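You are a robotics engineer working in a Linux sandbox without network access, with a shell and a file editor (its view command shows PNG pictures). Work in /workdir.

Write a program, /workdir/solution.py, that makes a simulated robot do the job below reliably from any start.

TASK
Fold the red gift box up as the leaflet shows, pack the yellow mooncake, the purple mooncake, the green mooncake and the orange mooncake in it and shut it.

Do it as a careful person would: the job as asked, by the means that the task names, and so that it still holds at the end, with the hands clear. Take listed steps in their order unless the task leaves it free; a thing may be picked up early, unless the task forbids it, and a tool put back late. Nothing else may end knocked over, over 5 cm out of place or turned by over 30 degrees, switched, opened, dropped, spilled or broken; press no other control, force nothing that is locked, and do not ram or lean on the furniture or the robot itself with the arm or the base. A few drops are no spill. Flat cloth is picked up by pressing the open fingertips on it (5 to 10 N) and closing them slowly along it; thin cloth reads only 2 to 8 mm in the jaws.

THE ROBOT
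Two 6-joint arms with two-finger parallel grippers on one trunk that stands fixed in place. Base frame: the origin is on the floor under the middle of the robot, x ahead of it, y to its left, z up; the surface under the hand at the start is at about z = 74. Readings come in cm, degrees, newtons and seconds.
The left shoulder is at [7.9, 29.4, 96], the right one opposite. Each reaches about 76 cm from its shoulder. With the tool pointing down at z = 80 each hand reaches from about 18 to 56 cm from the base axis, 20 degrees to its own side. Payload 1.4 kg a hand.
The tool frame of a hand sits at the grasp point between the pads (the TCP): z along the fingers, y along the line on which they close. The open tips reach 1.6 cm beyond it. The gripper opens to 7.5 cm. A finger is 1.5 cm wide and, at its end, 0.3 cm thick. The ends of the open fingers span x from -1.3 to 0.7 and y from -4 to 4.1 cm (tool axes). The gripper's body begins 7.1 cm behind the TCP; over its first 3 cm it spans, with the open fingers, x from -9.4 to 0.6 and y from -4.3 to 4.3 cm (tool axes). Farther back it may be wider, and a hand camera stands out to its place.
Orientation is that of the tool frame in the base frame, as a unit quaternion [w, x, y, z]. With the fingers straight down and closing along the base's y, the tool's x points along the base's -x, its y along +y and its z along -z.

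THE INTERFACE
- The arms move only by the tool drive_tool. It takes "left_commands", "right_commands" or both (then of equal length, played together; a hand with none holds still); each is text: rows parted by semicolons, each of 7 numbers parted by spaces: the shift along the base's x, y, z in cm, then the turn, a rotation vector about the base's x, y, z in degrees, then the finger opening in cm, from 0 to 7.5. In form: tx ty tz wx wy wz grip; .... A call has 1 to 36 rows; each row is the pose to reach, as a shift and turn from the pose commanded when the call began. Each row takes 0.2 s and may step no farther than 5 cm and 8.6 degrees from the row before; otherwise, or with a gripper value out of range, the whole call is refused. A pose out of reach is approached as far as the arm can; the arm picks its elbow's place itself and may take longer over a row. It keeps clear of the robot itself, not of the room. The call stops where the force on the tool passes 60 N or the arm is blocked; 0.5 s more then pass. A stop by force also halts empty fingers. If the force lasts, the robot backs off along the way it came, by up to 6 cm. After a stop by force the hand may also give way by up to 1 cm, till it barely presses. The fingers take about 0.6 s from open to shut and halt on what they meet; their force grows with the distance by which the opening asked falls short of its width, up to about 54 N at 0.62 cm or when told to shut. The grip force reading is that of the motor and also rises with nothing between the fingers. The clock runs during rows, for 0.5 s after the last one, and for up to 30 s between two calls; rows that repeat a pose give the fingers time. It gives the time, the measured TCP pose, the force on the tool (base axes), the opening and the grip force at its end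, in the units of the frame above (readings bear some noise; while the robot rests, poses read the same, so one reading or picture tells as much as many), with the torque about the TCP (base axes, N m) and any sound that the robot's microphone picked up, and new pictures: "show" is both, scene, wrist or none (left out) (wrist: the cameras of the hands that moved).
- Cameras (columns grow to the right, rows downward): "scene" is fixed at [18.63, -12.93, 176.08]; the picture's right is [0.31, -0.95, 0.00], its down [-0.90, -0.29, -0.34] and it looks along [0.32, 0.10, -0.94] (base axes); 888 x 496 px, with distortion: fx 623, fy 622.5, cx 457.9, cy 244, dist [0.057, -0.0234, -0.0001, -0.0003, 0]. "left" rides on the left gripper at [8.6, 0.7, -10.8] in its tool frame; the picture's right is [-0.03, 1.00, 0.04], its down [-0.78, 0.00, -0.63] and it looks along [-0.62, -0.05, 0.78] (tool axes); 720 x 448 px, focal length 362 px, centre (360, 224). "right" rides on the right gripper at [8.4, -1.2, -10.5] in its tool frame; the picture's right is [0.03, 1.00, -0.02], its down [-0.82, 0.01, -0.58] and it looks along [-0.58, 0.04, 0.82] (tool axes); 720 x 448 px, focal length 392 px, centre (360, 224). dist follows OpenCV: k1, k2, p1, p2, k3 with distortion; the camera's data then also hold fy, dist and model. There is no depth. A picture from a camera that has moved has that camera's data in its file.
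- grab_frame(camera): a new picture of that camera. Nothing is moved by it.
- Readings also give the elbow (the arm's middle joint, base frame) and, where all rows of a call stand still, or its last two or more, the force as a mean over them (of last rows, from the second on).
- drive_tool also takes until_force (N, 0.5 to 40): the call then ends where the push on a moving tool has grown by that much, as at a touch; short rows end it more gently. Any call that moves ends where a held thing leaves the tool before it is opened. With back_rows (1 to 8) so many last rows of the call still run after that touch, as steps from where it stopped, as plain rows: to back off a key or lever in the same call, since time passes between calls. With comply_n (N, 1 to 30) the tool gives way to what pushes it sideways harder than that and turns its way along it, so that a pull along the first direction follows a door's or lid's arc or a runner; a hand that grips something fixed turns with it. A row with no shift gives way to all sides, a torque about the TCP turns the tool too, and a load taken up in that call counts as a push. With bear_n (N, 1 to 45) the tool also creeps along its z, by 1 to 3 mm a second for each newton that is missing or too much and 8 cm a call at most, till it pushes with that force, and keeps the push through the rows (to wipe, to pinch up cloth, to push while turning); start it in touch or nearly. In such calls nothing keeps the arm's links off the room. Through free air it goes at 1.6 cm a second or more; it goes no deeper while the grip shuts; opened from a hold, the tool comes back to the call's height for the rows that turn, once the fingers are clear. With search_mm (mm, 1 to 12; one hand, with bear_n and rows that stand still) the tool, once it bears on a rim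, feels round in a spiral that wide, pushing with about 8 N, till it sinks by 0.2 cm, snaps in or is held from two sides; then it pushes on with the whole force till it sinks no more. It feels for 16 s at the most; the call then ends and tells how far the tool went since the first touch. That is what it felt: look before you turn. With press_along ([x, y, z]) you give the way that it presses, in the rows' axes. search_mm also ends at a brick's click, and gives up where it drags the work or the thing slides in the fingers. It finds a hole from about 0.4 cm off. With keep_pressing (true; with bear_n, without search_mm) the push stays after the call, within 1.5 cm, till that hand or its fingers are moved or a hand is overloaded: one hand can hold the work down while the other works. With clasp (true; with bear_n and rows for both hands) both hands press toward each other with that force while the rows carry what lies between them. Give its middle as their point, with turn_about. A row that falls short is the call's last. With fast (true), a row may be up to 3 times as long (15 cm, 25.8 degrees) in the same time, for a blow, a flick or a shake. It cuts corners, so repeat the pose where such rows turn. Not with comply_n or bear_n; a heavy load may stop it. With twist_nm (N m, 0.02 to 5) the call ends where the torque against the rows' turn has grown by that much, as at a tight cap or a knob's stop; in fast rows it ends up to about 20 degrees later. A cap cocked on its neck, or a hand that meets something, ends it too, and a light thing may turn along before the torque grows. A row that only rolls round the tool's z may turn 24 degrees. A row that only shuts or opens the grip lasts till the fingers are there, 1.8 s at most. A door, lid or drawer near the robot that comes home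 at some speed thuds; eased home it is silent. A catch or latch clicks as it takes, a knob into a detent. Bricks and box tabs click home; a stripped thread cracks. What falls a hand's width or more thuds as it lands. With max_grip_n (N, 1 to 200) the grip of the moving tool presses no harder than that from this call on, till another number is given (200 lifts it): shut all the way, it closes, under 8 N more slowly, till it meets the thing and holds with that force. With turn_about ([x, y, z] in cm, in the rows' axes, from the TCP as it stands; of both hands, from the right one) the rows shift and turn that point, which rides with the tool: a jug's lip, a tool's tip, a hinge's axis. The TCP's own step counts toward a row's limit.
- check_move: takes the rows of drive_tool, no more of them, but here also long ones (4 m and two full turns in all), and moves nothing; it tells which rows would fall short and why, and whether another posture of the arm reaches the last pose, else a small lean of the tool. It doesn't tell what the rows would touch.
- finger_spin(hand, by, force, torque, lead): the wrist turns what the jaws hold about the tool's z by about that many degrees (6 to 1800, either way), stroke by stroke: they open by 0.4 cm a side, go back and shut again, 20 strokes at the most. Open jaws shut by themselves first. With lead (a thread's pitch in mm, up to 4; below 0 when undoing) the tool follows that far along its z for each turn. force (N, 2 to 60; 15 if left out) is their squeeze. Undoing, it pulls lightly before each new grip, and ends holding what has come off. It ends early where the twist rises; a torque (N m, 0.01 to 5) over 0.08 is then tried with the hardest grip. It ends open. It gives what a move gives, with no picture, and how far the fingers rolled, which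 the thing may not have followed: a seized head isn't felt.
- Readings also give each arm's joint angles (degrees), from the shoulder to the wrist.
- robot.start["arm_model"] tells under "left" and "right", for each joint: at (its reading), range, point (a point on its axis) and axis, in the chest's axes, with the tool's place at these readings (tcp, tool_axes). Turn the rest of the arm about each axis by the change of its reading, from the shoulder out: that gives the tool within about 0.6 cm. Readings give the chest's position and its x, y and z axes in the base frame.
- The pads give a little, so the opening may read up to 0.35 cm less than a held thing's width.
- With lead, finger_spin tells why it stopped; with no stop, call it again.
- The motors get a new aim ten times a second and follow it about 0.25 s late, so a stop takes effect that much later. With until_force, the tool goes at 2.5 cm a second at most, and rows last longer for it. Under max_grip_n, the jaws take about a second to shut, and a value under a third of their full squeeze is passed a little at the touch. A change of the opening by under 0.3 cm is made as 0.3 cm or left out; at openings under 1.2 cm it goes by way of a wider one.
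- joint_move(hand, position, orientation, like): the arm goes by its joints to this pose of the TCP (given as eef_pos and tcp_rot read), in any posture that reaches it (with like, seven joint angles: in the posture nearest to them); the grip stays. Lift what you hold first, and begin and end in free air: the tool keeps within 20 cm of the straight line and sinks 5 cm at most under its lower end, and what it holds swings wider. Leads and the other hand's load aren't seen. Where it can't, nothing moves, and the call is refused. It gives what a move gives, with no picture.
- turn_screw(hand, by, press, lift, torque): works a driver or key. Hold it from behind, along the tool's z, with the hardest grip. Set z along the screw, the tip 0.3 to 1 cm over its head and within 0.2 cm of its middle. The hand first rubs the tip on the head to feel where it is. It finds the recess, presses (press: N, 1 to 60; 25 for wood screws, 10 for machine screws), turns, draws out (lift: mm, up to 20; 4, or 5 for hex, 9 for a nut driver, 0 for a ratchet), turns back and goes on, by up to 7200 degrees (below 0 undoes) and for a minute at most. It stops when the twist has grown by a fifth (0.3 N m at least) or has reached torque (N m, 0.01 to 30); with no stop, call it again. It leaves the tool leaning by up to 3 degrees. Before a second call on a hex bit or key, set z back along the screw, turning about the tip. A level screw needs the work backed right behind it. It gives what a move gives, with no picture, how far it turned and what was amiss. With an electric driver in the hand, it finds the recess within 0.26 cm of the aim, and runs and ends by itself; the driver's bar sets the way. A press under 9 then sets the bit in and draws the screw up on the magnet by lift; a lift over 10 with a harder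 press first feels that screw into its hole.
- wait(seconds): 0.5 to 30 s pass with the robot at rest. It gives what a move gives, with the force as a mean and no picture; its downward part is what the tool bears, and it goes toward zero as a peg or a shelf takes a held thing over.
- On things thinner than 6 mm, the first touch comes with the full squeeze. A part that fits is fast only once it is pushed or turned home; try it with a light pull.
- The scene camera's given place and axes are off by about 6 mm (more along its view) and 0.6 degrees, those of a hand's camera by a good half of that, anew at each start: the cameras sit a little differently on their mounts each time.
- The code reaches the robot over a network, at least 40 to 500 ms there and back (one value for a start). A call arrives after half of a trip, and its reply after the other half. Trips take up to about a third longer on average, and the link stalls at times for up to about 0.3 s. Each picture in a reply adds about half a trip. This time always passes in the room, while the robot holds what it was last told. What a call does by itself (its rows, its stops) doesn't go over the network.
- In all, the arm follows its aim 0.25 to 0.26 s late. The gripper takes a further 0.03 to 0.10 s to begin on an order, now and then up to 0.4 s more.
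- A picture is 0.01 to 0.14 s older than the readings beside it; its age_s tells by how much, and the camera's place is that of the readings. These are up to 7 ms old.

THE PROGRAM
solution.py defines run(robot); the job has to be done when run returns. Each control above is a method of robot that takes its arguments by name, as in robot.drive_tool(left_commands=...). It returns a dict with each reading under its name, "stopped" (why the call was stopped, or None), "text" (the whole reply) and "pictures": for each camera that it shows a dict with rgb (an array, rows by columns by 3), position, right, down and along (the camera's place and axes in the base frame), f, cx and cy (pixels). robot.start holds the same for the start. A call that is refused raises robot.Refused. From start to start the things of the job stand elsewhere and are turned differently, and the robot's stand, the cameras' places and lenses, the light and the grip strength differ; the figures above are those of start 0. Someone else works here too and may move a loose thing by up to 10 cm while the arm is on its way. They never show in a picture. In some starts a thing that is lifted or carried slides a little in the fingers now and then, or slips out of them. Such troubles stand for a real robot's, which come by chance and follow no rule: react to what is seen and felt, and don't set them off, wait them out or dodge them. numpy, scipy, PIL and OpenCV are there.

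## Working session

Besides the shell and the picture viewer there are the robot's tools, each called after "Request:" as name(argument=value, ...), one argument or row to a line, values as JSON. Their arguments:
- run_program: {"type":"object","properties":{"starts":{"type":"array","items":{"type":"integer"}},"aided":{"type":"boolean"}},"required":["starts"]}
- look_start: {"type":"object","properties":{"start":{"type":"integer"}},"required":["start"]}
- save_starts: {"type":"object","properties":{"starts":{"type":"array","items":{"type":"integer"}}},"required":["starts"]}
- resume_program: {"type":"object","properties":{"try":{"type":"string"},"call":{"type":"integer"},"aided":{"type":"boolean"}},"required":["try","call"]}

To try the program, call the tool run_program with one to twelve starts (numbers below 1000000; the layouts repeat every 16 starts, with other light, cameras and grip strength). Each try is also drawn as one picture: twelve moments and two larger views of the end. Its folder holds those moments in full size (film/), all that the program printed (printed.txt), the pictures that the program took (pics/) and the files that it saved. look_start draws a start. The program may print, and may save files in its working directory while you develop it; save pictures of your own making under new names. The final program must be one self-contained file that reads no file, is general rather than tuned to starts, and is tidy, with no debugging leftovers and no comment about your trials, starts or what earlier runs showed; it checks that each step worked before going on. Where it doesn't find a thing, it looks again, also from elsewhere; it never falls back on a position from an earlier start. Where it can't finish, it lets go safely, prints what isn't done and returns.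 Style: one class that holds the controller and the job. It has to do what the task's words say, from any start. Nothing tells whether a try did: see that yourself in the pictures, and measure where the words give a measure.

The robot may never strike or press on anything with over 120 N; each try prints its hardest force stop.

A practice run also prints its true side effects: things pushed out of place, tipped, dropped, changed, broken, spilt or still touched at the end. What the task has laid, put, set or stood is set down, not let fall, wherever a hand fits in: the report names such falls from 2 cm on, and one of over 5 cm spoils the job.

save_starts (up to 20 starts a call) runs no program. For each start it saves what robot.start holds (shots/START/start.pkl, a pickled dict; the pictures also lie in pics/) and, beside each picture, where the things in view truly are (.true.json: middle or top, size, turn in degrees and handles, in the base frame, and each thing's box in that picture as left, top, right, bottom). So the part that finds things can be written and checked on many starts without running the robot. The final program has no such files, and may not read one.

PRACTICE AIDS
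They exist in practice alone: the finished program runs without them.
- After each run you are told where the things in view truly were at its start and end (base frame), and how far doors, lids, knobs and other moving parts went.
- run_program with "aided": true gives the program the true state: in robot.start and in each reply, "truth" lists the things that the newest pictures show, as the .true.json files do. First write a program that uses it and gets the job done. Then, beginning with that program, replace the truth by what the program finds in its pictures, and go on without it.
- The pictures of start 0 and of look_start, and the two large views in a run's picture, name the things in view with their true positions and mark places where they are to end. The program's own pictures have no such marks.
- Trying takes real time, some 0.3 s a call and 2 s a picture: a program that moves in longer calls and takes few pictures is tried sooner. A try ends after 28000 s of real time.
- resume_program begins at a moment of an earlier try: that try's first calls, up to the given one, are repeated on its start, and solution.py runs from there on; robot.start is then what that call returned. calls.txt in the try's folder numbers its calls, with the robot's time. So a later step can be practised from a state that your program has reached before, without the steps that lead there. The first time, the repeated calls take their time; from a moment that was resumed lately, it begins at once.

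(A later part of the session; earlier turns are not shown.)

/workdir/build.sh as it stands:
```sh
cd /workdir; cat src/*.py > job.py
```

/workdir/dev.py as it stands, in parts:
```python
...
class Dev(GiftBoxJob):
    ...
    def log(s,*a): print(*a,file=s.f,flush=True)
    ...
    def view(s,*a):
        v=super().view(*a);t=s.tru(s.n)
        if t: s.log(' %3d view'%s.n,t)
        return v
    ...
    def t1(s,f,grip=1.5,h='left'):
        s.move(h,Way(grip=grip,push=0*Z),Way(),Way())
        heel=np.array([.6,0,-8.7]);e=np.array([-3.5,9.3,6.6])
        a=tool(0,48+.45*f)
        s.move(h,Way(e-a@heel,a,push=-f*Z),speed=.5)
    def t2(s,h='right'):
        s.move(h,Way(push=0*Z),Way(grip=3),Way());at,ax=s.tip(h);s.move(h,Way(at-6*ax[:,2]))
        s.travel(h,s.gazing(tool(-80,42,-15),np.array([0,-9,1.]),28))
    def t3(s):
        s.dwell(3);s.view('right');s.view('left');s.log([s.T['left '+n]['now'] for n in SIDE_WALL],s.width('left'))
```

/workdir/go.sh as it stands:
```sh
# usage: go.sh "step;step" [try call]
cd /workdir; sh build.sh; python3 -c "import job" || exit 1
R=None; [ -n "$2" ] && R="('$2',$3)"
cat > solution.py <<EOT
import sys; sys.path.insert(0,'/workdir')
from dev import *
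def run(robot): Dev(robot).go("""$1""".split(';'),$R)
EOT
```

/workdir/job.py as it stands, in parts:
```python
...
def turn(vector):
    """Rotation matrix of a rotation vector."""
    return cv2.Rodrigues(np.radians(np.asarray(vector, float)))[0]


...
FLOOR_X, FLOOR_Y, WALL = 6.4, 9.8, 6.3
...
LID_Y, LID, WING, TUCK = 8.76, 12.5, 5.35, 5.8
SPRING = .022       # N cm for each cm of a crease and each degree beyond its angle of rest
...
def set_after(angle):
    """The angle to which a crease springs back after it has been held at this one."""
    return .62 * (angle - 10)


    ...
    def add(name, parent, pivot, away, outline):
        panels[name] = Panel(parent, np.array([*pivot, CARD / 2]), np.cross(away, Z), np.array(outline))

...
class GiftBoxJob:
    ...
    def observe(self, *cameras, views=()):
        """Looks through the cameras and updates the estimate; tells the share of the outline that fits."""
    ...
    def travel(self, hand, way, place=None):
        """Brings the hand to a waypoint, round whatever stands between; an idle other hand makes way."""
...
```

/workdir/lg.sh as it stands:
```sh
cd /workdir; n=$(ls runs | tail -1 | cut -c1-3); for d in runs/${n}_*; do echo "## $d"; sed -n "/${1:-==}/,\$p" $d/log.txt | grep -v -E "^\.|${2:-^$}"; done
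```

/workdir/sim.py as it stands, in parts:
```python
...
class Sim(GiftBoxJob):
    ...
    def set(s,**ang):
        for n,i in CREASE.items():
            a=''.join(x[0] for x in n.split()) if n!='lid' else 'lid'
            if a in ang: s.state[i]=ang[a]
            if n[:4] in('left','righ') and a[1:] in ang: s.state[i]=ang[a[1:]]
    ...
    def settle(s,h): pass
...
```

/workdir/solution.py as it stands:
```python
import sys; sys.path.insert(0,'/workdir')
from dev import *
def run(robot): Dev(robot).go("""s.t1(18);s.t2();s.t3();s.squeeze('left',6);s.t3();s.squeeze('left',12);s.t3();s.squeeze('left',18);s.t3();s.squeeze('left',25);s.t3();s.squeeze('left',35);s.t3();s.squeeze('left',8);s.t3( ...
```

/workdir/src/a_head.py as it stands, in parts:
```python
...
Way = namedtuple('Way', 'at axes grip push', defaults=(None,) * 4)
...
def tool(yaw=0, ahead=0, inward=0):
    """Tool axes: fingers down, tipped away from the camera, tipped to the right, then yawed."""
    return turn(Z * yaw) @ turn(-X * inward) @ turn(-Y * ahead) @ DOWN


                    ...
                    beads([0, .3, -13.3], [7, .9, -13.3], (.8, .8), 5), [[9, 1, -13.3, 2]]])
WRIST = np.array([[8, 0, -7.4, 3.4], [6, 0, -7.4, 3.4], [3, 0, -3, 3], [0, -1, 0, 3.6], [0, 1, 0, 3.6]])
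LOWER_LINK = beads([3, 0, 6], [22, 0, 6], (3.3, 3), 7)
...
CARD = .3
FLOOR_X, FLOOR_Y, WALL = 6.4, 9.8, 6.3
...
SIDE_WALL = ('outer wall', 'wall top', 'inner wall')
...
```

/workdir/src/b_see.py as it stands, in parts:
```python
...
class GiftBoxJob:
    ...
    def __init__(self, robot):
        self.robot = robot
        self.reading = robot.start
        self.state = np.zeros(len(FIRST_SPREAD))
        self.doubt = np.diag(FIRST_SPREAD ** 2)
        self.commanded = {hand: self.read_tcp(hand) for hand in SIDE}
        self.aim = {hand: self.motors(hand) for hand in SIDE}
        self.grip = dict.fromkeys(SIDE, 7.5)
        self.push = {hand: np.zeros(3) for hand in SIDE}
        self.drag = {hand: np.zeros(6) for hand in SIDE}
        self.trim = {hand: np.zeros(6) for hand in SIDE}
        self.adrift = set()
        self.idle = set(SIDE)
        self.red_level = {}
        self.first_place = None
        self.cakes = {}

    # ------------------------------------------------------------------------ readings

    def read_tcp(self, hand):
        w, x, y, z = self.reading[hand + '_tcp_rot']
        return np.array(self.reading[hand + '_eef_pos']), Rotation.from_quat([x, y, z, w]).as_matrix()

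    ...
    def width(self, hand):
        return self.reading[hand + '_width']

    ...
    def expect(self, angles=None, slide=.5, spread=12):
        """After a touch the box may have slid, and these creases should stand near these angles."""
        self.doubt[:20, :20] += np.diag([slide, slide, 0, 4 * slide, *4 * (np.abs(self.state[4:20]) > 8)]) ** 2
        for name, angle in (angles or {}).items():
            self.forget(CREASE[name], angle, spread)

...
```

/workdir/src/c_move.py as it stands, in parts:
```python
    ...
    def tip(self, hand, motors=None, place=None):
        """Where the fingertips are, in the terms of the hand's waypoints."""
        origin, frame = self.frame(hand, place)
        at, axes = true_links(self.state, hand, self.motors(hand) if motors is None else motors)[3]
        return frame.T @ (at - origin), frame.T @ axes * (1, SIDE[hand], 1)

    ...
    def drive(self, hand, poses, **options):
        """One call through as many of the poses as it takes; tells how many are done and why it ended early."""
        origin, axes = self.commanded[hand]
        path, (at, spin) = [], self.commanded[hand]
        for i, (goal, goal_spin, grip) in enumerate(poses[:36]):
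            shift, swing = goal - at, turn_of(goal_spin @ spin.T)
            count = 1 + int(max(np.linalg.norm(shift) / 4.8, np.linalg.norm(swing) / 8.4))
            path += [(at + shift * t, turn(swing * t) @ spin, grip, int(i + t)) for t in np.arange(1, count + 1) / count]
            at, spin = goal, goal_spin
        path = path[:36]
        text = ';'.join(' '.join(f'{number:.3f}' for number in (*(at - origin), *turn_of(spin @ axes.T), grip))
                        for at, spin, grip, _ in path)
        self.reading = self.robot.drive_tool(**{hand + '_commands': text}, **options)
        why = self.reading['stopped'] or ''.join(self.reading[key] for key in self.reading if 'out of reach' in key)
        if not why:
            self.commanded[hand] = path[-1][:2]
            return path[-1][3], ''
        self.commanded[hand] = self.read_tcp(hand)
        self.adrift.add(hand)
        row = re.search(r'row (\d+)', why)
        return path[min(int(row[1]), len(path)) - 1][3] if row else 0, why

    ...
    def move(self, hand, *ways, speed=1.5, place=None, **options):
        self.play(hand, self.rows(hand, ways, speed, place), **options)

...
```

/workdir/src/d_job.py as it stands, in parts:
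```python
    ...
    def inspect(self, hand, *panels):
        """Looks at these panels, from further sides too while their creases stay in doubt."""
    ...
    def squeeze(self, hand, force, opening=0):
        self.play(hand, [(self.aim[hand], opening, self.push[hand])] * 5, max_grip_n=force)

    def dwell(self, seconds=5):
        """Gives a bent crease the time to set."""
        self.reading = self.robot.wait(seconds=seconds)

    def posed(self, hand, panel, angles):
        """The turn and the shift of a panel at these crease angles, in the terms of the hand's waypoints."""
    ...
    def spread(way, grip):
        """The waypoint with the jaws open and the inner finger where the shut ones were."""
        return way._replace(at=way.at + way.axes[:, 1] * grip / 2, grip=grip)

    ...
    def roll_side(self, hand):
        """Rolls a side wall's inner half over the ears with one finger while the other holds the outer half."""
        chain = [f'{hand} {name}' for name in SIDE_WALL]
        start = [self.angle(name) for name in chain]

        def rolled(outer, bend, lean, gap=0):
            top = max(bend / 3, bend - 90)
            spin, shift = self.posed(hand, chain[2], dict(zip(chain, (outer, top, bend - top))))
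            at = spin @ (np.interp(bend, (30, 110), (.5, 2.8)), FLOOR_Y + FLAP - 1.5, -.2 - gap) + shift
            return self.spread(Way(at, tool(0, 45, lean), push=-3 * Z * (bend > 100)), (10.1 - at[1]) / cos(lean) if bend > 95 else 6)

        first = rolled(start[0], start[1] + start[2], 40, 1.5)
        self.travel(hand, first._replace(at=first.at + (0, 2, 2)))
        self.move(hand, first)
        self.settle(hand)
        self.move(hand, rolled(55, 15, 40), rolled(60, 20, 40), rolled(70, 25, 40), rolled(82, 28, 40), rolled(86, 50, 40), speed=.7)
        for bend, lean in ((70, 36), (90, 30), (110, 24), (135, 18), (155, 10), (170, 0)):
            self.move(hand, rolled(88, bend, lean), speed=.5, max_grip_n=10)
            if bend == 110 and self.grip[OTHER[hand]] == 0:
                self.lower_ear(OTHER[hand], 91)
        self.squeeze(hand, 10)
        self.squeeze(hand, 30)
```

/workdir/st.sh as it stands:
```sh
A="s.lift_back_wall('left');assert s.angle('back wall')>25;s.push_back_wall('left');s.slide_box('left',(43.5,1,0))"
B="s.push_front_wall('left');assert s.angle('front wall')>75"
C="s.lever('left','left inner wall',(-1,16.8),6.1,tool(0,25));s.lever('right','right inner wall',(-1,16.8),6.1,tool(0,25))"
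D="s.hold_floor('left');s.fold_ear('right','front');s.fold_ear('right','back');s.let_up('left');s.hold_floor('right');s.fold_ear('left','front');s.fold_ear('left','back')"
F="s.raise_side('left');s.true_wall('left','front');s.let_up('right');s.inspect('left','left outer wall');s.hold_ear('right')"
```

```bash
cd /workdir && sh lg.sh == "settle|follow|==" | cut -c1-400; ls runs/065_start0/pics | grep right.png | tr '\n' ' '
```

```text
## runs/065_start0
 282 t1 l 2.5,9.1,1.8 e -0.3,0.1,-0.4 w1.5   liw=121
 283 t1 l 2.1,9.4,1.1 e -2.0,0.1,-1.2 w1.5  table:0.2 liw=102 lwt=72 llw=6
 284 t2 r 2.8,9.6,1.5 e 0.1,0.2,0.1 w3.0   rbe=87 rfe=81
 285 t2 r -1.8,9.6,5.4 e 0.1,-0.1,0.2 w3.0   
[89.4, 72.3, 101.0] 1.53
 290 squeeze l 2.2,9.5,1.2 e -1.8,0.2,-1.1 w1.4  table:0.2 liw=104 bw=84
[90.1, 70.3, 104.2] 1.38
 294 squeeze l 2.2,9.4,1.2 e -1.9,0.1,-1.1 w1.4  table:0.2 lwt=70
[90.2, 69.8, 104.9] 1.33
 298 squeeze l 2.2,9.4,1.2 e -1.8,0.1,-1.0 w1.3  table:0.2 
 300 view liw=106
[90.4, 69.2, 106.2] 1.25
 302 squeeze l 2.2,9.6,1.2 e -1.8,0.3,-1.0 w0.9  table:0.2 box(45.2 1.7 74.2 -10 t0) liw=110
[90.4, 70.1, 109.9] 0.91
 306 squeeze l 2.3,9.6,1.2 e -1.8,0.3,-1.0 w0.9  table:0.2 
[90.4, 70.4, 109.7] 0.88
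 310 squeeze l 2.3,9.6,1.2 e -1.8,0.3,-1.0 w0.9  table:0.2 liw=108 lwt=72
 312 view liw=102 lwt=78
[89.9, 78.0, 102.3] 0.94
 314 squeeze l 2.3,9.5,1.2 e -1.8,0.2,-1.1 w0.9  table:0.2 
[90.4, 78.1, 102.2] 0.88
   !! {'heard': 'click, click'}
 318 squeeze l 2.3,9.5,1.1 e -1.8,0.2,-1.1 w1.0  table:0.2 liw=100 lwt=80 bw=87
[90.0, 80.7, 99.6] 0.96
341_right.png 345_right.png 349_right.png 354_right.png 358_right.png 362_right.png 366_right.png 370_right.png 375_right.png 
```

```bash
cd /workdir && python3 - <<'E'
s=open('src/d_job.py').read()
s=s.replace("""        self.squeeze(hand, 10)
        self.squeeze(hand, 30)
""","""        self.squeeze(hand, 10)
        self.squeeze(hand, 40)

    def seat_tabs(self, hand):
        \"\"\"Presses the rolled wall down with the palm while the jaws line its tabs up with the slots.\"\"\"
        def pressing(force):
            axes = tool(0, 48 + .45 * force)
            return Way((-3.6, 9.3, WALL + CARD) - axes @ HEEL, axes, push=-force * Z)

        self.clicks = 0
        for force in (18, 20, 22, 23, 24, 24, 24):
            self.squeeze(hand, 7)
            self.move(hand, pressing(force), speed=.5)
            self.squeeze(hand, 45)
            self.squeeze(hand, 4)
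            self.dwell(3)
            if self.clicks > 1:
                break
        self.dwell(3)
        self.move(hand, pressing(0), Way(grip=3.5), Way(), Way())
        self.dwell(2)
        self.squeeze(hand, 2)
        self.dwell(2)
        return self.width(hand) < 1.3
""")
s=s.replace("self.reading = self.robot.wait(seconds=seconds)","self.take(self.robot.wait(seconds=seconds))")
open('src/d_job.py','w').write(s)
s=open('src/c_move.py').read()
s=s.replace("self.reading = self.robot.drive_tool(**{hand + '_commands': text}, **options)","self.take(self.robot.drive_tool(**{hand + '_commands': text}, **options))")
open('src/c_move.py','w').write(s)
s=open('src/b_see.py').read()
s=s.replace("""        self.cakes = {}
""","""        self.cakes = {}
        self.clicks = 0
""")
s=s.replace("""    def read_tcp(self, hand):""","""    def take(self, reading):
        self.reading = reading
        self.clicks += (reading.get('heard') or '').count('click')

    def read_tcp(self, hand):""")
open('src/b_see.py','w').write(s)
s=open('src/a_head.py').read()
s=s.replace("""WRIST = np.array""","""HEEL = np.array([.6, 0, -8.7])                         # the palm's edge on the camera's side
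WRIST = np.array""")
open('src/a_head.py','w').write(s)
s=open('dev.py').read()
i=s.index("    def t1(")
s=s[:i]+'''    def t2(s,h='right'):
        s.move(h,Way(push=0*Z),Way(grip=2),Way());at,ax=s.tip(h);s.move(h,Way(at-3*ax[:,2]+4*Z))
    def t3(s,h):
        s.log(s.seat_tabs(h));s.view(h);s.squeeze(h,30);s.expect({h+' '+n:90 for n in SIDE_WALL},1,2)
'''
open('dev.py','w').write(s)
E
sh go.sh "s.t3('left');s.t2();s.inspect('right','right inner wall');s.raise_side('right');s.grip['left']=.01;s.roll_side('right');s.t3('right')" 062_start0 281
```

```text
(no output)
```

Request:
resume_program(
  try="062_start0",
  call=281,
  aided=true,
)

```text
start 0: the program ran to its end; ended at 671 s after 59 calls; force stops 0; side effects: moon box right side is still touched; moon box right inner is still touched; moon box left side is still touched; moon box left inner is still touched; moon box right roll is still touched; picture: runs/066_start0/film.png
truly, at the start (base frame, cm): red gift box middle [41.1, 4.8, 74.2], turned -88.0 degrees; yellow mooncake middle [48.2, 31.4, 75.2], turned -49.0 degrees; red gift box inside top [41.5, 4.8, 74.3], turned -88.0 degrees; purple mooncake middle [59.1, -26.0, 75.2], turned -62.0 degrees; green mooncake middle [50.6, 41.9, 75.2], turned 158.0 degrees; orange mooncake middle [30.7, -20.9, 75.2], turned 83.0 degrees; red gift box right front ear middle [32.0, -7.8, 74.2], turned to -0.0 degrees (shut 90.0, open 0.0); red gift box front wall middle [31.6, 4.5, 74.2], turned to 0.0 degrees (shut 90.0, open 0.0); red gift box left front ear middle [31.3, 16.9, 74.2], turned to -0.0 degrees (shut 90.0, open 0.0); red gift box left wall top middle [40.6, 21.3, 74.2], turned to 0.0 degrees (shut 90.0, open 0.0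); red gift box left outer wall middle [40.7, 17.8, 74.2], turned to 0.0 degrees (shut 90.0, open 0.0); red gift box left inner wall middle [40.5, 24.7, 74.2], turned to 0.0 degrees (shut 90.0, open 0.0); red gift box right outer wall middle [41.5, -8.2, 74.2], turned to 0.0 degrees (shut 90.0, open 0.0); red gift box right wall top middle [41.6, -11.7, 74.2], turned to 0.0 degrees (shut 90.0, open 0.0); red gift box right inner wall middle [41.7, -15.1, 74.2], turned to 0.0 degrees (shut 90.0, open 0.0); red gift box left back ear middle [50.1, 17.4, 74.2], turned to 0.0 degrees (shut 90.0, open 0.0)
truly, at the end (base frame, cm): red gift box middle [45.5, 1.5, 74.2], turned -97.0 degrees; yellow mooncake middle [48.2, 31.4, 75.2], turned -49.0 degrees; purple mooncake middle [58.6, -20.9, 75.2], turned -62.0 degrees; green mooncake middle [50.6, 41.9, 75.2], turned 158.0 degrees; orange mooncake middle [30.7, -20.9, 75.2], turned 83.0 degrees; red gift box right outer wall middle [44.3, -8.3, 77.4], turned to 89.6 degrees (shut 90.0, open 0.0); red gift box left outer wall middle [46.8, 11.3, 77.4], turned to 89.6 degrees (shut 90.0, open 0.0); red gift box left inner wall middle [46.7, 10.6, 77.4], turned to 94.3 degrees (shut 90.0, open 0.0); red gift box left wall top middle [46.7, 10.9, 80.5], turned to 86.1 degrees (shut 90.0, open 0.0); red gift box right front ear middle [40.8, -7.5, 77.3], turned to 89.6 degrees (shut 90.0, open 0.0); red gift box left front ear middle [43.2, 11.4, 77.3], turned to 89.6 degrees (shut 90.0, open 0.0); red gift box back wall middle [51.8, 0.7, 77.4], turned to 90.8 degrees (shut 90.0, open 0.0); red gift box left lid wing middle [53.0, 11.7, 86.9], turned to 6.5 degrees (shut 90.0, open 0.0); red gift box right lid wing middle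 [50.5, -10.3, 86.9], turned to 0.1 degrees (shut 90.0, open 0.0); red gift box front wall middle [39.1, 2.3, 77.3], turned to 89.2 degrees (shut 90.0, open 0.0); red gift box lid middle [51.8, 0.7, 86.7], turned to -1.3 degrees (shut 90.0, open 0.0)
truly, parts that move: red gift box right front ear turns from 90 (shut) to 0 (open) degrees: -0 at the start, -0 to 90.1 on the way, 89.6 at the end; red gift box front wall turns from 90 (shut) to 0 (open) degrees: 0 at the start, 0 to 90.5 on the way, 89.2 at the end; red gift box left front ear turns from 90 (shut) to 0 (open) degrees: -0 at the start, -0 to 90 on the way, 89.6 at the end; red gift box left wall top turns from 90 (shut) to 0 (open) degrees: 0 at the start, 0 to 88.3 on the way, 86.1 at the end; red gift box left outer wall turns from 90 (shut) to 0 (open) degrees: 0 at the start, 0 to 90.6 on the way, 89.6 at the end; red gift box left inner wall turns from 90 (shut) to 0 (open) degrees: 0 at the start, 0 to 125.7 on the way, 94.3 at the end; red gift box right outer wall turns from 90 (shut) to 0 (open) degrees: 0 at the start, 0 to 90.5 on the way, 89.6 at the end; red gift box right wall top turns from 90 (shut) to 0 (open) degrees: 0 at the start, 0 to 90.5 on the way, 89.3 at the end
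```

```bash
cd /workdir && sh lg.sh == "settle|follow" | cut -c1-200
```

```text
## runs/066_start0
== s.t3('left') from call 281 t 551.8
 282 squeeze l 2.5,9.3,1.7 e -0.3,0.2,-0.4 w1.0   liw=122 lwt=56
 283 seat_tabs l 2.1,9.4,1.1 e -1.9,0.1,-1.2 w1.0  table:0.2 liw=112 rbe=88 lwt=68 llw=6
 284 squeeze l 2.2,9.4,1.1 e -1.8,0.1,-1.1 w0.9  table:0.2 
 285 squeeze l 2.2,9.4,1.1 e -1.8,0.1,-1.1 w0.9  table:0.2 
 287 squeeze l 2.2,9.4,1.1 e -1.7,0.1,-1.1 w0.9  table:0.2 liw=110 lwt=70
 288 seat_tabs l 2.2,9.4,1.1 e -1.8,0.1,-1.2 w0.9  table:0.1 
 289 squeeze l 2.2,9.4,1.1 e -1.9,0.1,-1.2 w0.9  table:0.1 
   !! {'heard': 'click, click'}
 290 squeeze l 2.2,9.5,1.0 e -1.8,0.2,-1.3 w1.0  table:0.1 liw=95 lwt=85
 293 seat_tabs l 3.5,9.0,1.9 e 0.2,-0.3,0.7 w3.5  table:0.3 liw=92 lwt=87
 295 squeeze l 3.6,9.4,1.9 e 0.3,0.1,0.6 w0.9   
True
 298 squeeze l 3.6,9.4,1.9 e 0.3,0.1,0.6 w0.9   
== s.t2() from call 298 t 589.1
 299 t2 r 2.8,9.6,1.5 e 0.1,0.2,0.0 w2.0   rfe=81
 300 t2 r 0.7,9.6,7.6 e 0.3,0.0,0.2 w2.0   
== s.inspect('right','right inner wall') from call 300 t 592.5
 303 OBS rs 0.89 0.1,-0.7,-0.1,-0.8 fw=87(90) bw=89 lfe=86?(90) lbe=87? llw=10(6) low=90 lwt=90 liw=90(93) rfe=87? rbe=91?(87) riw=22 0.5s
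== s.raise_side('right') from call 303 t 595.7
 305 raise_sid r -1.1,21.9,1.5 e -0.1,-0.1,-0.0 w4.0   box(45.4 1.5 74.2 -8 t0)
 307 raise_sid r -1.0,5.2,12.1 e 0.0,0.0,-0.1 w4.0   rwt=7 riw=34
 309 raise_sid r -0.9,16.0,9.5 e 0.1,0.1,-0.3 w4.0   row=49 rwt=1 riw=22
 310 raise_sid r -0.6,17.8,13.9 e 0.3,-0.2,0.4 w4.0   
 313 OBS rls 0.76 0.1,-0.7,-0.1,0.4 fw=88 bw=89 lfe=96?(90) lbe=87? llw=6 low=89 lwt=90?(86) liw=90?(94) rfe=89 rbe=85 row=48 rwt=7?(1) riw=19?(22) 1.0s
== s.grip['left']=.01 from call 313 t 620.1
== s.roll_side('right') from call 313 t 620.1
 315 roll_side r 0.1,19.7,7.1 e -0.4,-0.0,-0.3 w6.0   liw=94
 320 roll_side r 1.5,9.3,9.0 e 0.4,-0.0,0.4 w6.0   row=90 rwt=6 riw=32
 321 roll_side r 2.4,7.9,8.2 e 0.7,-0.1,0.8 w6.0   rwt=12 riw=44
 322 roll_side r 3.3,7.3,7.3 e 1.0,-0.4,1.3 w6.0   riw=57
 323 roll_side r 2.7,7.6,4.6 e -0.1,-0.0,-0.2 w5.4   rfe=90 riw=98
 324 roll_side r 2.4,7.9,3.0 e -0.4,-0.1,-0.4 w4.5   row=87 riw=124
 325 roll_side r 2.4,8.2,2.1 e -0.4,-0.3,-0.4 w3.1   row=90 riw=140
 326 roll_side r 2.4,8.6,1.9 e -0.4,-0.5,-0.2 w2.2   rwt=29 riw=133
 327 squeeze r 2.4,8.9,1.9 e -0.4,-0.2,-0.3 w1.7   rwt=41 riw=128
 328 squeeze r 2.4,9.3,1.7 e -0.4,0.3,-0.5 w0.9   rwt=57 riw=122
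== s.t3('right') from call 328 t 644.3
 329 squeeze r 2.4,9.2,1.7 e -0.4,0.2,-0.4 w0.9   rwt=59 riw=120
   !! {'heard': 'click, click'}
 330 seat_tabs r 2.1,9.6,0.9 e -1.8,0.3,-1.4 w0.9  table:0.2 rwt=87 riw=94
 331 squeeze r 2.2,9.6,0.9 e -1.7,0.3,-1.3 w0.9  table:0.2 rwt=90 riw=91
 332 squeeze r 2.2,9.6,0.9 e -1.7,0.3,-1.3 w0.9  table:0.2 
 335 seat_tabs r 3.4,9.3,1.6 e 0.1,-0.0,0.3 w3.5  table:0.4 
 337 squeeze r 3.3,9.3,1.5 e 0.1,-0.0,0.3 w0.9   
True
 340 squeeze r 3.3,9.3,1.5 e 0.1,-0.0,0.3 w0.9   
```

```bash
cd /workdir && cat >> src/d_job.py <<'E'

    def let_go(self, hand, grip, away):
        self.move(hand, Way(push=0 * Z), Way(grip=grip), Way(), Way(self.tip(hand)[0] + away))
        self.idle.add(hand)

    def astride_lid(self, hand, flap, angle, lid=0, gap=0, slack=0):
        """The waypoint at which one fingertip holds a flap of the lid at an angle and the other is behind the lid."""
        tuck = flap == 'tuck flap'
        spot, arm = ((FLOOR_X + WALL + LID + 3.8, 2), 3.8) if tuck else ((FLOOR_X + WALL + 4.6, LID_Y + 3.3), 3.3)
        axes = tool(-90, 60 if tuck else 70, -max(0, lid - 28))
        spin, shift = self.posed(hand, flap, {flap: angle, 'lid': lid})
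        lid_spin, lid_shift = self.posed(hand, 'lid', {'lid': lid})
        at = spin @ (*spot, -.1 - gap) + shift
        push = SPRING * (16.5 if tuck else 11.6) * max(0, angle - max(set_after(angle), self.angle(flap))) / arm * spin[:, 2]
        push -= max(0, push @ axes[:, 1]) * axes[:, 1]
        grip = (lid_spin[:, 2] @ (at - lid_shift) + slack) / -(lid_spin[:, 2] @ axes[:, 1])
        return self.spread(Way(at, axes, push=push * (gap <= 0)), np.clip(grip, 1.3, 7.5))

    def hold_lid(self, hand):
        """Pinches the upright lid across its wing and stands the box firmly on the table."""
        spin, shift = self.posed(hand, 'lid', {})
        at = spin @ (FLOOR_X + WALL + 4.6, LID_Y - 1.5, .6) + shift
        self.travel(hand, Way(at + 9 * Y, tool(-90, 70), 6))
        self.move(hand, Way(at), Way(at + .45 * X, grip=1.5), speed=1)
        self.squeeze(hand, 50)
        self.move(hand, Way(push=-9 * Z))

    def bend_tuck(self, hand):
        def behind(angle, gap=0):
            return self.astride_lid(hand, 'tuck flap', angle, 0, gap, 1.5)

        first = behind(self.angle('tuck flap'), 2)
        self.travel(hand, first._replace(at=first.at + 9 * Y))
        self.move(hand, first)
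        self.move(hand, *map(behind, np.linspace(self.angle('tuck flap'), 112, 9)), speed=.7)
        self.dwell()
        self.move(hand, *(behind(angle, .5) for angle in (100, 80, 60, 45)))
        self.move(hand, Way(self.tip(hand)[0] + 9 * Y))
        self.expect({'tuck flap': 60, 'lid': 0})

    def fold_wing(self, hand):
        """Turns a wing round onto the lid and presses it flat there, so that it springs back only to upright."""
        wing = hand + ' lid wing'

        def behind(angle, gap=0):
            return self.astride_lid(hand, wing, angle, self.angle('lid'), gap, np.interp(angle, (115, 140), (1.5, 0)))

        first = behind(self.angle(wing), 2)
        self.travel(hand, first._replace(at=first.at + 5 * Y))
        self.move(hand, first)
        for part in np.array_split(np.linspace(self.angle(wing), 160, 12), 6):
            self.move(hand, *map(behind, part), speed=.6, max_grip_n=15)
        self.squeeze(hand, 50)
        self.move(hand, Way(push=-9 * Z))
        self.expect({wing: 175}, spread=3)

    def shut_lid(self, hand):
        """Pinches the ridge of lid and tuck and brings it down so that the tuck slips in behind the front wall."""
        start, lid = self.angle('tuck flap'), self.angle('lid')

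        def ridge(angle, lid, gap=0, slack=0):
            return self.astride_lid(hand, 'tuck flap', angle, lid, gap, slack)

        first = ridge(start, lid, 1.5, 1.5)
        self.travel(hand, first._replace(at=first.at + 8 * Y))
        self.move(hand, first)
        self.settle(hand)
        self.move(hand, *(ridge(angle, lid, 0, np.interp(angle, (105, 115), (1.5, 0))) for angle in np.linspace(start, 115, 8)), speed=.5)
        for angle in np.linspace(lid, 70, 8)[1:]:
            self.move(hand, ridge(115, angle)._replace(push=turn(-Y * angle) @ (-1, 0, -3)), speed=.6)
E
cat > t9.py <<'E'
from sim import *
for pl in ((45.2,1.5,74,-9),(43,0,74,0),(41,0,74,5)):
    s=Sim(pl,bw=89,fw=90,fe=90,be=90,llw=15,ow=90,wt=90,iw=90);s.watch='.'
    s.hold_lid('right');s.bend_tuck('left');s.fold_wing('left');s.let_go('right',4,10*Y);s.fold_wing('right');s.let_go('right',7,8*Y);s.let_go('left',7,8*Y);s.set(lw=97);s.shut_lid('left');print(pl,*s.warn,sep='\n')
E
sh build.sh; python3 t9.py
```

```text
(45.2, 1.5, 74, -9)
hold_lid r  l:0.5 rlw:-0.4
hold_lid>squeeze r  l:-0.2 rlw:-0.3
hold_lid r  l:-0.2 rlw:-0.3
bend_tuck>travel l  miss 0.1cm 8deg
bend_tuck l  tf:0.0
bend_tuck l  tf:-0.9
bend_tuck l  tf:0.2
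fold_wing>travel l  miss 0.0cm 7deg
fold_wing l  llw:1.0
fold_wing l  llw:-0.8
fold_wing l  llw:0.5
fold_wing l  llw:0.2
fold_wing l  l:0.3 tf:0.8 llw:-0.3
fold_wing l  l:-0.1 tf:0.1 llw:-1.0
fold_wing>squeeze l  l:-0.9 tf:0.2 llw:-1.0
fold_wing l  l:-0.9 tf:0.2 llw:-1.0
let_go r  l:-0.2 rlw:-0.3
fold_wing r  rlw:0.5
fold_wing r  rlw:-0.8
fold_wing r  rlw:0.3
fold_wing r  l:0.5 tf:0.9 rlw:-0.6
fold_wing r  l:-0.1 tf:0.1 rlw:-1.0
fold_wing>squeeze r  l:-0.9 tf:0.2 rlw:-1.0
fold_wing r  l:-0.9 tf:0.2 rlw:-1.0
let_go r  l:-0.9 tf:0.1 rlw:-0.9
let_go l  l:-0.9 tf:0.1 llw:-0.9
shut_lid l  l:-0.1 tf:-1.0
shut_lid l  l:-0.6 tf:-1.0
shut_lid l  l:0.2 tf:-1.3 llw:0.9
shut_lid l  l:1.1 tf:-1.2 llw:0.3
shut_lid l  tf:-1.2 llw:0.1
shut_lid l  llw:-0.1
shut_lid l  fw:0.4
(43, 0, 74, 0)
hold_lid r  l:0.5 rlw:-0.4
hold_lid>squeeze r  l:-0.2 rlw:-0.3
hold_lid r  l:-0.2 rlw:-0.3
bend_tuck l  tf:0.4
bend_tuck l  tf:-0.8
bend_tuck l  tf:0.2
fold_wing l  llw:1.2
fold_wing l  llw:-0.8
fold_wing l  llw:0.5
fold_wing l  llw:0.2
fold_wing l  l:0.3 tf:0.8 llw:-0.3
fold_wing l  l:-0.1 tf:0.1 llw:-1.0
fold_wing>squeeze l  l:-0.9 tf:0.2 llw:-1.0
fold_wing l  l:-0.9 tf:0.2 llw:-1.0
let_go r  l:-0.2 rlw:-0.3
fold_wing r  rlw:0.5
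fold_wing r  rlw:-0.8
fold_wing r  rlw:0.3
fold_wing r  l:0.5 tf:0.9 rlw:-0.6
fold_wing r  l:-0.1 tf:0.1 rlw:-1.0
fold_wing>squeeze r  l:-0.9 tf:0.2 rlw:-1.0
fold_wing r  l:-0.9 tf:0.2 rlw:-1.0
let_go r  l:-0.9 tf:0.1 rlw:-0.9
let_go l  l:-0.9 tf:0.1 llw:-0.9
shut_lid l  l:-0.1 tf:-1.0
shut_lid l  l:-0.6 tf:-1.0
shut_lid l  l:0.2 tf:-1.3 llw:0.9
shut_lid l  l:1.1 tf:-1.2 llw:0.3
shut_lid l  tf:-1.2 llw:0.1
shut_lid l  llw:-0.1
shut_lid l  fw:0.4
(41, 0, 74, 5)
hold_lid r  l:0.5 rlw:-0.4
hold_lid>squeeze r  l:-0.2 rlw:-0.3
hold_lid r  l:-0.2 rlw:-0.3
bend_tuck l  tf:0.4
bend_tuck l  tf:-0.8
bend_tuck l  tf:0.2
fold_wing l  llw:1.2
fold_wing l  llw:-0.8
fold_wing l  llw:0.5
fold_wing l  llw:0.2
fold_wing l  l:0.3 tf:0.8 llw:-0.3
fold_wing l  l:-0.1 tf:0.1 llw:-1.0
fold_wing>squeeze l  l:-0.9 tf:0.2 llw:-1.0
fold_wing l  l:-0.9 tf:0.2 llw:-1.0
let_go r  l:-0.2 rlw:-0.3
fold_wing r  rlw:0.5
fold_wing r  rlw:-0.8
fold_wing r  rlw:0.3
fold_wing r  l:0.5 tf:0.9 rlw:-0.6
fold_wing r  l:-0.1 tf:0.1 rlw:-1.0
fold_wing>squeeze r  l:-0.9 tf:0.2 rlw:-1.0
fold_wing r  l:-0.9 tf:0.2 rlw:-1.0
let_go r  l:-0.9 tf:0.1 rlw:-0.9
let_go l  l:-0.9 tf:0.1 llw:-0.9
shut_lid l  l:-0.1 tf:-1.0
shut_lid l  l:-0.6 tf:-1.0
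shut_lid l  l:0.2 tf:-1.3 llw:0.9
shut_lid l  l:1.1 tf:-1.2 llw:0.3
shut_lid l  tf:-1.2 llw:0.1
shut_lid l  llw:-0.1
shut_lid l  fw:0.4
```

```bash
cd /workdir && sed -i 's/LID + 3.8, 2), 3.8)/LID + 3.8, 5), 3.8)/' src/d_job.py && cat >> st.sh <<'E'
G="s.let_go('right',2.5,(-3,0,8));s.let_go('left',2.5,(-3,0,8));s.expect({'lid':0});s.inspect('left','lid');s.hold_lid('right');s.expect();s.observe('left','right','scene')"
H="s.bend_tuck('left');s.observe('left','scene');s.fold_wing('left');s.let_go('right',4,10*Y);s.observe('right','scene');s.fold_wing('right');s.dwell(10);s.let_go('right',7,8*Y);s.let_go('left',7,8*Y);s.expect({'left lid wing':97,'right lid wing':97,'lid':0});s.inspect('right','lid');s.inspect('left','lid')"
E
. ./st.sh; sh go.sh "$G;$H;s.shut_lid('left');s.view('right')" 066_start0 340
```

```text
(no output)
```

Request:
resume_program(
  try="066_start0",
  call=340,
  aided=true,
)

```text
start 0: the program ran to its end; ended at 829 s after 68 calls; force stops 0; side effects: none; picture: runs/067_start0/film.png
truly, at the start (base frame, cm): red gift box middle [41.1, 4.8, 74.2], turned -88.0 degrees; yellow mooncake middle [48.2, 31.4, 75.2], turned -49.0 degrees; red gift box inside top [41.5, 4.8, 74.3], turned -88.0 degrees; purple mooncake middle [59.1, -26.0, 75.2], turned -62.0 degrees; green mooncake middle [50.6, 41.9, 75.2], turned 158.0 degrees; orange mooncake middle [30.7, -20.9, 75.2], turned 83.0 degrees; red gift box right front ear middle [32.0, -7.8, 74.2], turned to -0.0 degrees (shut 90.0, open 0.0); red gift box front wall middle [31.6, 4.5, 74.2], turned to 0.0 degrees (shut 90.0, open 0.0); red gift box left front ear middle [31.3, 16.9, 74.2], turned to -0.0 degrees (shut 90.0, open 0.0); red gift box left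 wall top middle [40.6, 21.3, 74.2], turned to 0.0 degrees (shut 90.0, open 0.0); red gift box left outer wall middle [40.7, 17.8, 74.2], turned to 0.0 degrees (shut 90.0, open 0.0); red gift box left inner wall middle [40.5, 24.7, 74.2], turned to 0.0 degrees (shut 90.0, open 0.0); red gift box right outer wall middle [41.5, -8.2, 74.2], turned to 0.0 degrees (shut 90.0, open 0.0); red gift box right wall top middle [41.6, -11.7, 74.2], turned to 0.0 degrees (shut 90.0, open 0.0); red gift box right inner wall middle [41.7, -15.1, 74.2], turned to 0.0 degrees (shut 90.0, open 0.0); red gift box left back ear middle [50.1, 17.4, 74.2], turned to 0.0 degrees (shut 90.0, open 0.0)
truly, at the end (base frame, cm): red gift box middle [32.5, 0.1, 74.2], turned -40.0 degrees; yellow mooncake middle [48.2, 31.4, 75.2], turned -49.0 degrees; red gift box inside top [32.7, 0.4, 74.3], turned -40.0 degrees; purple mooncake middle [58.6, -20.9, 75.2], turned -62.0 degrees; green mooncake middle [50.6, 41.9, 75.2], turned 158.0 degrees; orange mooncake middle [30.7, -20.9, 75.2], turned 83.0 degrees; red gift box lid middle [36.3, 4.7, 86.7], turned to 1.6 degrees (shut 90.0, open 0.0); red gift box back wall middle [36.5, 4.9, 77.4], turned to 91.2 degrees (shut 90.0, open 0.0); red gift box right lid wing middle [44.4, -2.8, 86.8], turned to 13.2 degrees (shut 90.0, open 0.0); red gift box right wall top middle [39.7, -6.0, 80.5], turned to 88.0 degrees (shut 90.0, open 0.0); red gift box left lid wing middle [28.6, 8.2, 86.7], turned to 103.1 degrees (shut 90.0, open 0.0); red gift box right inner wall middle [39.4, -5.8, 77.4], turned to 91.3 degrees (shut 90.0, open 0.0); red gift box right outer wall middle [40.0, -6.3, 77.4], turned to 89.6 degrees (shut 90.0, open 0.0);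 red gift box tuck flap middle [35.9, 4.2, 95.7], turned to 4.6 degrees (shut 90.0, open 0.0); red gift box left wall top middle [25.2, 6.3, 80.5], turned to 84.8 degrees (shut 90.0, open 0.0); red gift box left inner wall middle [25.5, 6.0, 77.5], turned to 94.6 degrees (shut 90.0, open 0.0)
truly, parts that move: red gift box right front ear turns from 90 (shut) to 0 (open) degrees: -0 at the start, -0 to 90.1 on the way, 89.6 at the end; red gift box front wall turns from 90 (shut) to 0 (open) degrees: 0 at the start, 0 to 90.5 on the way, 89.5 at the end; red gift box left front ear turns from 90 (shut) to 0 (open) degrees: -0 at the start, -0 to 90 on the way, 89.6 at the end; red gift box left wall top turns from 90 (shut) to 0 (open) degrees: 0 at the start, 0 to 88.3 on the way, 84.8 at the end; red gift box left outer wall turns from 90 (shut) to 0 (open) degrees: 0 at the start, 0 to 90.6 on the way, 89.6 at the end; red gift box left inner wall turns from 90 (shut) to 0 (open) degrees: 0 at the start, 0 to 125.7 on the way, 94.6 at the end; red gift box right outer wall turns from 90 (shut) to 0 (open) degrees: 0 at the start, 0 to 90.5 on the way, 89.6 at the end; red gift box right wall top turns from 90 (shut) to 0 (open) degrees: 0 at the start, 0 to 90.5 on the way, 88 at the end
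```

```bash
cd /workdir && sh lg.sh == "settle|follow" | cut -c1-220
```

```text
## runs/067_start0
== s.let_go('right',2.5,(-3,0,8)) from call 340 t 671.4
 341 let_go r 0.1,9.4,9.3 e -0.2,0.2,-0.2 w2.5   
== s.let_go('left',2.5,(-3,0,8)) from call 341 t 674.0
 342 let_go l 0.6,9.6,10.6 e 0.3,-0.2,0.7 w2.5   lwt=85
== s.expect({'lid':0}) from call 342 t 676.6
== s.inspect('left','lid') from call 342 t 676.6
 343 travel l -0.5,6.7,25.4 e -0.7,0.0,-0.6 w7.5   LIM34 
 345 OBS ls 0.83 -0.1,-0.6,-0.0,-0.3 fw=87 bw=88 lfe=97? lbe=87? llw=6 low=89 lwt=95?(85) liw=92? rfe=90? rbe=85?(90) row=88 rwt=91? riw=90? 0.7s
== s.hold_lid('right') from call 345 t 682.0
 347 hold_lid r 6.6,7.1,11.2 e 0.0,-0.2,0.2 w3.5   
 348 squeeze r 6.6,7.1,11.1 e 0.1,-0.2,0.1 w0.2   box(45.6 1.8 74.2 -7 t0)
 349 hold_lid r 6.7,7.2,10.8 e 0.1,-0.1,-0.2 w0.2   
== s.expect() from call 349 t 695.9
== s.observe('left','right','scene') from call 349 t 695.9
 352 OBS lrs 0.77 0.0,-0.6,-0.1,-0.4 fw=78(89) bw=89 lfe=98? lbe=97? llw=6 low=86 lwt=86 liw=100 rfe=90 rbe=86?(90) row=87 rwt=87? riw=90? 0.9s
== s.bend_tuck('left') from call 352 t 695.9
 353 travel l 9.7,14.2,22.8 e -0.0,0.2,0.1 w3.0   LIM34 
 354 bend_tuck l 9.6,4.6,22.1 e 0.1,-0.4,-0.6 w1.2   LIM3 
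 355 bend_tuck l 7.4,5.6,19.0 e 1.8,0.6,1.2 w5.2   LIM34 box(44.9 1.6 74.2 -3 t0) rlw=5 lid=2 tf=16
 357 bend_tuck l 7.2,5.5,22.1 e 0.8,0.5,-0.0 w3.8   tf=6
 358 bend_tuck l 6.7,14.4,22.1 e -0.4,-0.0,-0.0 w3.8   LIM4 box(45.2 1.9 74.2 -5 t0) rlw=3
== s.observe('left','scene') from call 358 t 715.9
 360 OBS ls 0.65 -0.2,-0.6,-0.1,1.0 fw=77(89) bw=93 lid=-8(-0) tf=51?(5) lfe=98? lbe=97? llw=7 low=89 lwt=86? liw=100? rfe=89? rbe=86? row=85(90) rwt=83?(88) riw=88?(91) 7.9s
== s.fold_wing('left') from call 360 t 715.9
 361 travel l 8.8,17.3,11.4 e -0.1,0.0,0.5 w1.3   LIM4 
 362 fold_wing l 8.8,12.1,11.0 e -0.2,-0.2,0.1 w1.3   
 363 fold_wing l 6.9,11.9,11.0 e 0.1,-0.0,-0.1 w2.5   llw=22
 364 fold_wing l 6.3,11.4,11.0 e 0.1,0.2,-0.2 w4.0   llw=42
 365 fold_wing l 5.9,9.7,11.5 e 0.2,-0.1,0.2 w4.9   llw=75
 366 fold_wing l 5.2,7.5,11.4 e -0.5,-0.7,0.1 w4.9   llw=111
 367 fold_wing l 5.1,6.0,11.4 e -0.4,-0.7,0.2 w3.1   llw=135
 368 fold_wing l 5.9,5.5,11.4 e 0.0,-0.2,0.2 w1.7   llw=158 lid=-0
 369 squeeze l 6.1,5.5,11.4 e 0.2,-0.2,0.2 w0.7   llw=172
 370 fold_wing l 6.1,5.7,11.1 e 0.2,-0.0,-0.1 w0.7   
== s.let_go('right',4,10*Y) from call 370 t 744.4
 371 let_go r 6.5,17.6,10.9 e 0.2,-0.1,0.0 w4.0   
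== s.observe('right','scene') from call 371 t 748.2
 373 OBS rs 0.68 0.2,-0.7,-0.1,0.1 fw=79 bw=93 lid=-10(0) tf=58?(5) lfe=93? lbe=96? llw=175 low=89 lwt=79?(85) liw=105?(94) rfe=86 rbe=86? row=85(90) rwt=80?(88) riw=91? 12.2s
== s.fold_wing('right') from call 373 t 748.2
 375 fold_wing r 9.3,11.9,10.8 e -0.2,-0.2,0.1 w1.3   
 376 fold_wing r 7.2,12.0,11.0 e 0.0,0.0,-0.1 w2.2   rlw=11
 377 fold_wing r 6.7,11.6,11.2 e 0.2,0.3,-0.1 w3.8   rlw=17
 378 fold_wing r 6.9,10.3,11.6 e 0.9,0.4,0.3 w4.7   box(44.8 2.2 74.2 -7 t0) rlw=21
 379 fold_wing r 7.4,8.8,12.1 e 1.5,0.5,0.7 w5.0   
 380 fold_wing r 7.1,7.0,12.3 e 1.4,0.2,1.0 w3.4   rlw=16 lid=3
 381 fold_wing r 7.4,6.0,11.9 e 1.3,0.2,0.7 w1.7   rlw=13
 382 squeeze r 7.2,5.6,11.8 e 1.1,-0.2,0.7 w0.0   rlw=23 lid=1
 383 fold_wing r 6.5,6.9,7.6 e 0.5,1.2,-3.6 w0.0   rlw=28
== s.dwell(10) from call 383 t 774.7
== s.let_go('right',7,8*Y) from call 384 t 785.3
 385 let_go r 6.6,15.0,7.2 e 0.2,-0.0,-0.2 w7.0   box(44.3 1.1 74.3 -4 t1) rlw=13
== s.let_go('left',7,8*Y) from call 385 t 789.5
 386 let_go l 5.0,13.5,11.0 e 0.1,-0.0,0.1 w7.0   box(45.7 0.1 74.2 -7 t0) llw=104
== s.expect({'left lid wing':97,'right lid wing':97,'lid':0}) from call 386 t 793.6
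== s.inspect('right','lid') from call 386 t 793.6
 387 travel r 0.5,7.2,26.1 e -0.5,0.2,-0.5 w7.5   LIM34 
 389 OBS rs 0.77 0.0,-0.4,-0.1,-0.3 fw=79(90) bw=92 tf=7 lfe=93?(90) lbe=90? llw=103 low=89 lwt=79?(85) liw=104?(94) rfe=85? rbe=86? rlw=15 row=85? rwt=80?(88) riw=91? 1.4s
== s.inspect('left','lid') from call 389 t 798.5
 393 OBS ls 0.83 0.1,-0.6,-0.1,-0.1 fw=79(90) bw=91 tf=6 lfe=94?(90) lbe=90? llw=104 low=89 lwt=79?(85) liw=104?(94) rfe=86 rbe=90? rlw=14 row=86 rwt=68? riw=88? 0.9s
== s.shut_lid('left') from call 393 t 805.8
 394 travel l 8.7,13.1,22.5 e 0.1,0.2,-0.4 w1.3   LIM34 
 395 shut_lid l 8.4,4.7,23.4 e 0.3,-0.3,0.5 w1.3   LIM3 
 400 shut_lid l 3.9,5.8,15.5 e -0.7,0.8,-2.0 w3.7   box(42.6 0.4 74.2 5 t0)
 401 shut_lid l 2.1,5.7,15.0 e -0.6,0.7,-1.8 w3.7   box(41.5 0.6 74.2 10 t0) lid=3
 402 shut_lid l 0.6,5.7,14.0 e -0.4,0.7,-1.7 w4.0   box(40.2 0.9 74.2 15 t0)
 403 shut_lid l -0.5,5.6,13.0 e -0.3,0.6,-1.3 w4.3   box(38.7 1.3 74.2 22 t0)
 404 shut_lid l -2.1,5.7,11.9 e -0.6,0.7,-1.1 w4.3   box(36.3 1.2 74.2 32 t0)
 405 shut_lid l -2.9,5.8,10.7 e -0.4,0.8,-0.9 w4.3   box(34.5 0.9 74.2 40 t0)
 406 shut_lid l -3.5,5.8,9.5 e -0.2,0.8,-0.4 w4.3   box(33.2 0.6 74.2 46 t0)
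 407 shut_lid l -4.0,6.0,7.4 e -0.2,1.0,-0.8 w4.3   box(32.5 0.1 74.2 50 t0)
== s.view('right') from call 407 t 828.6
```

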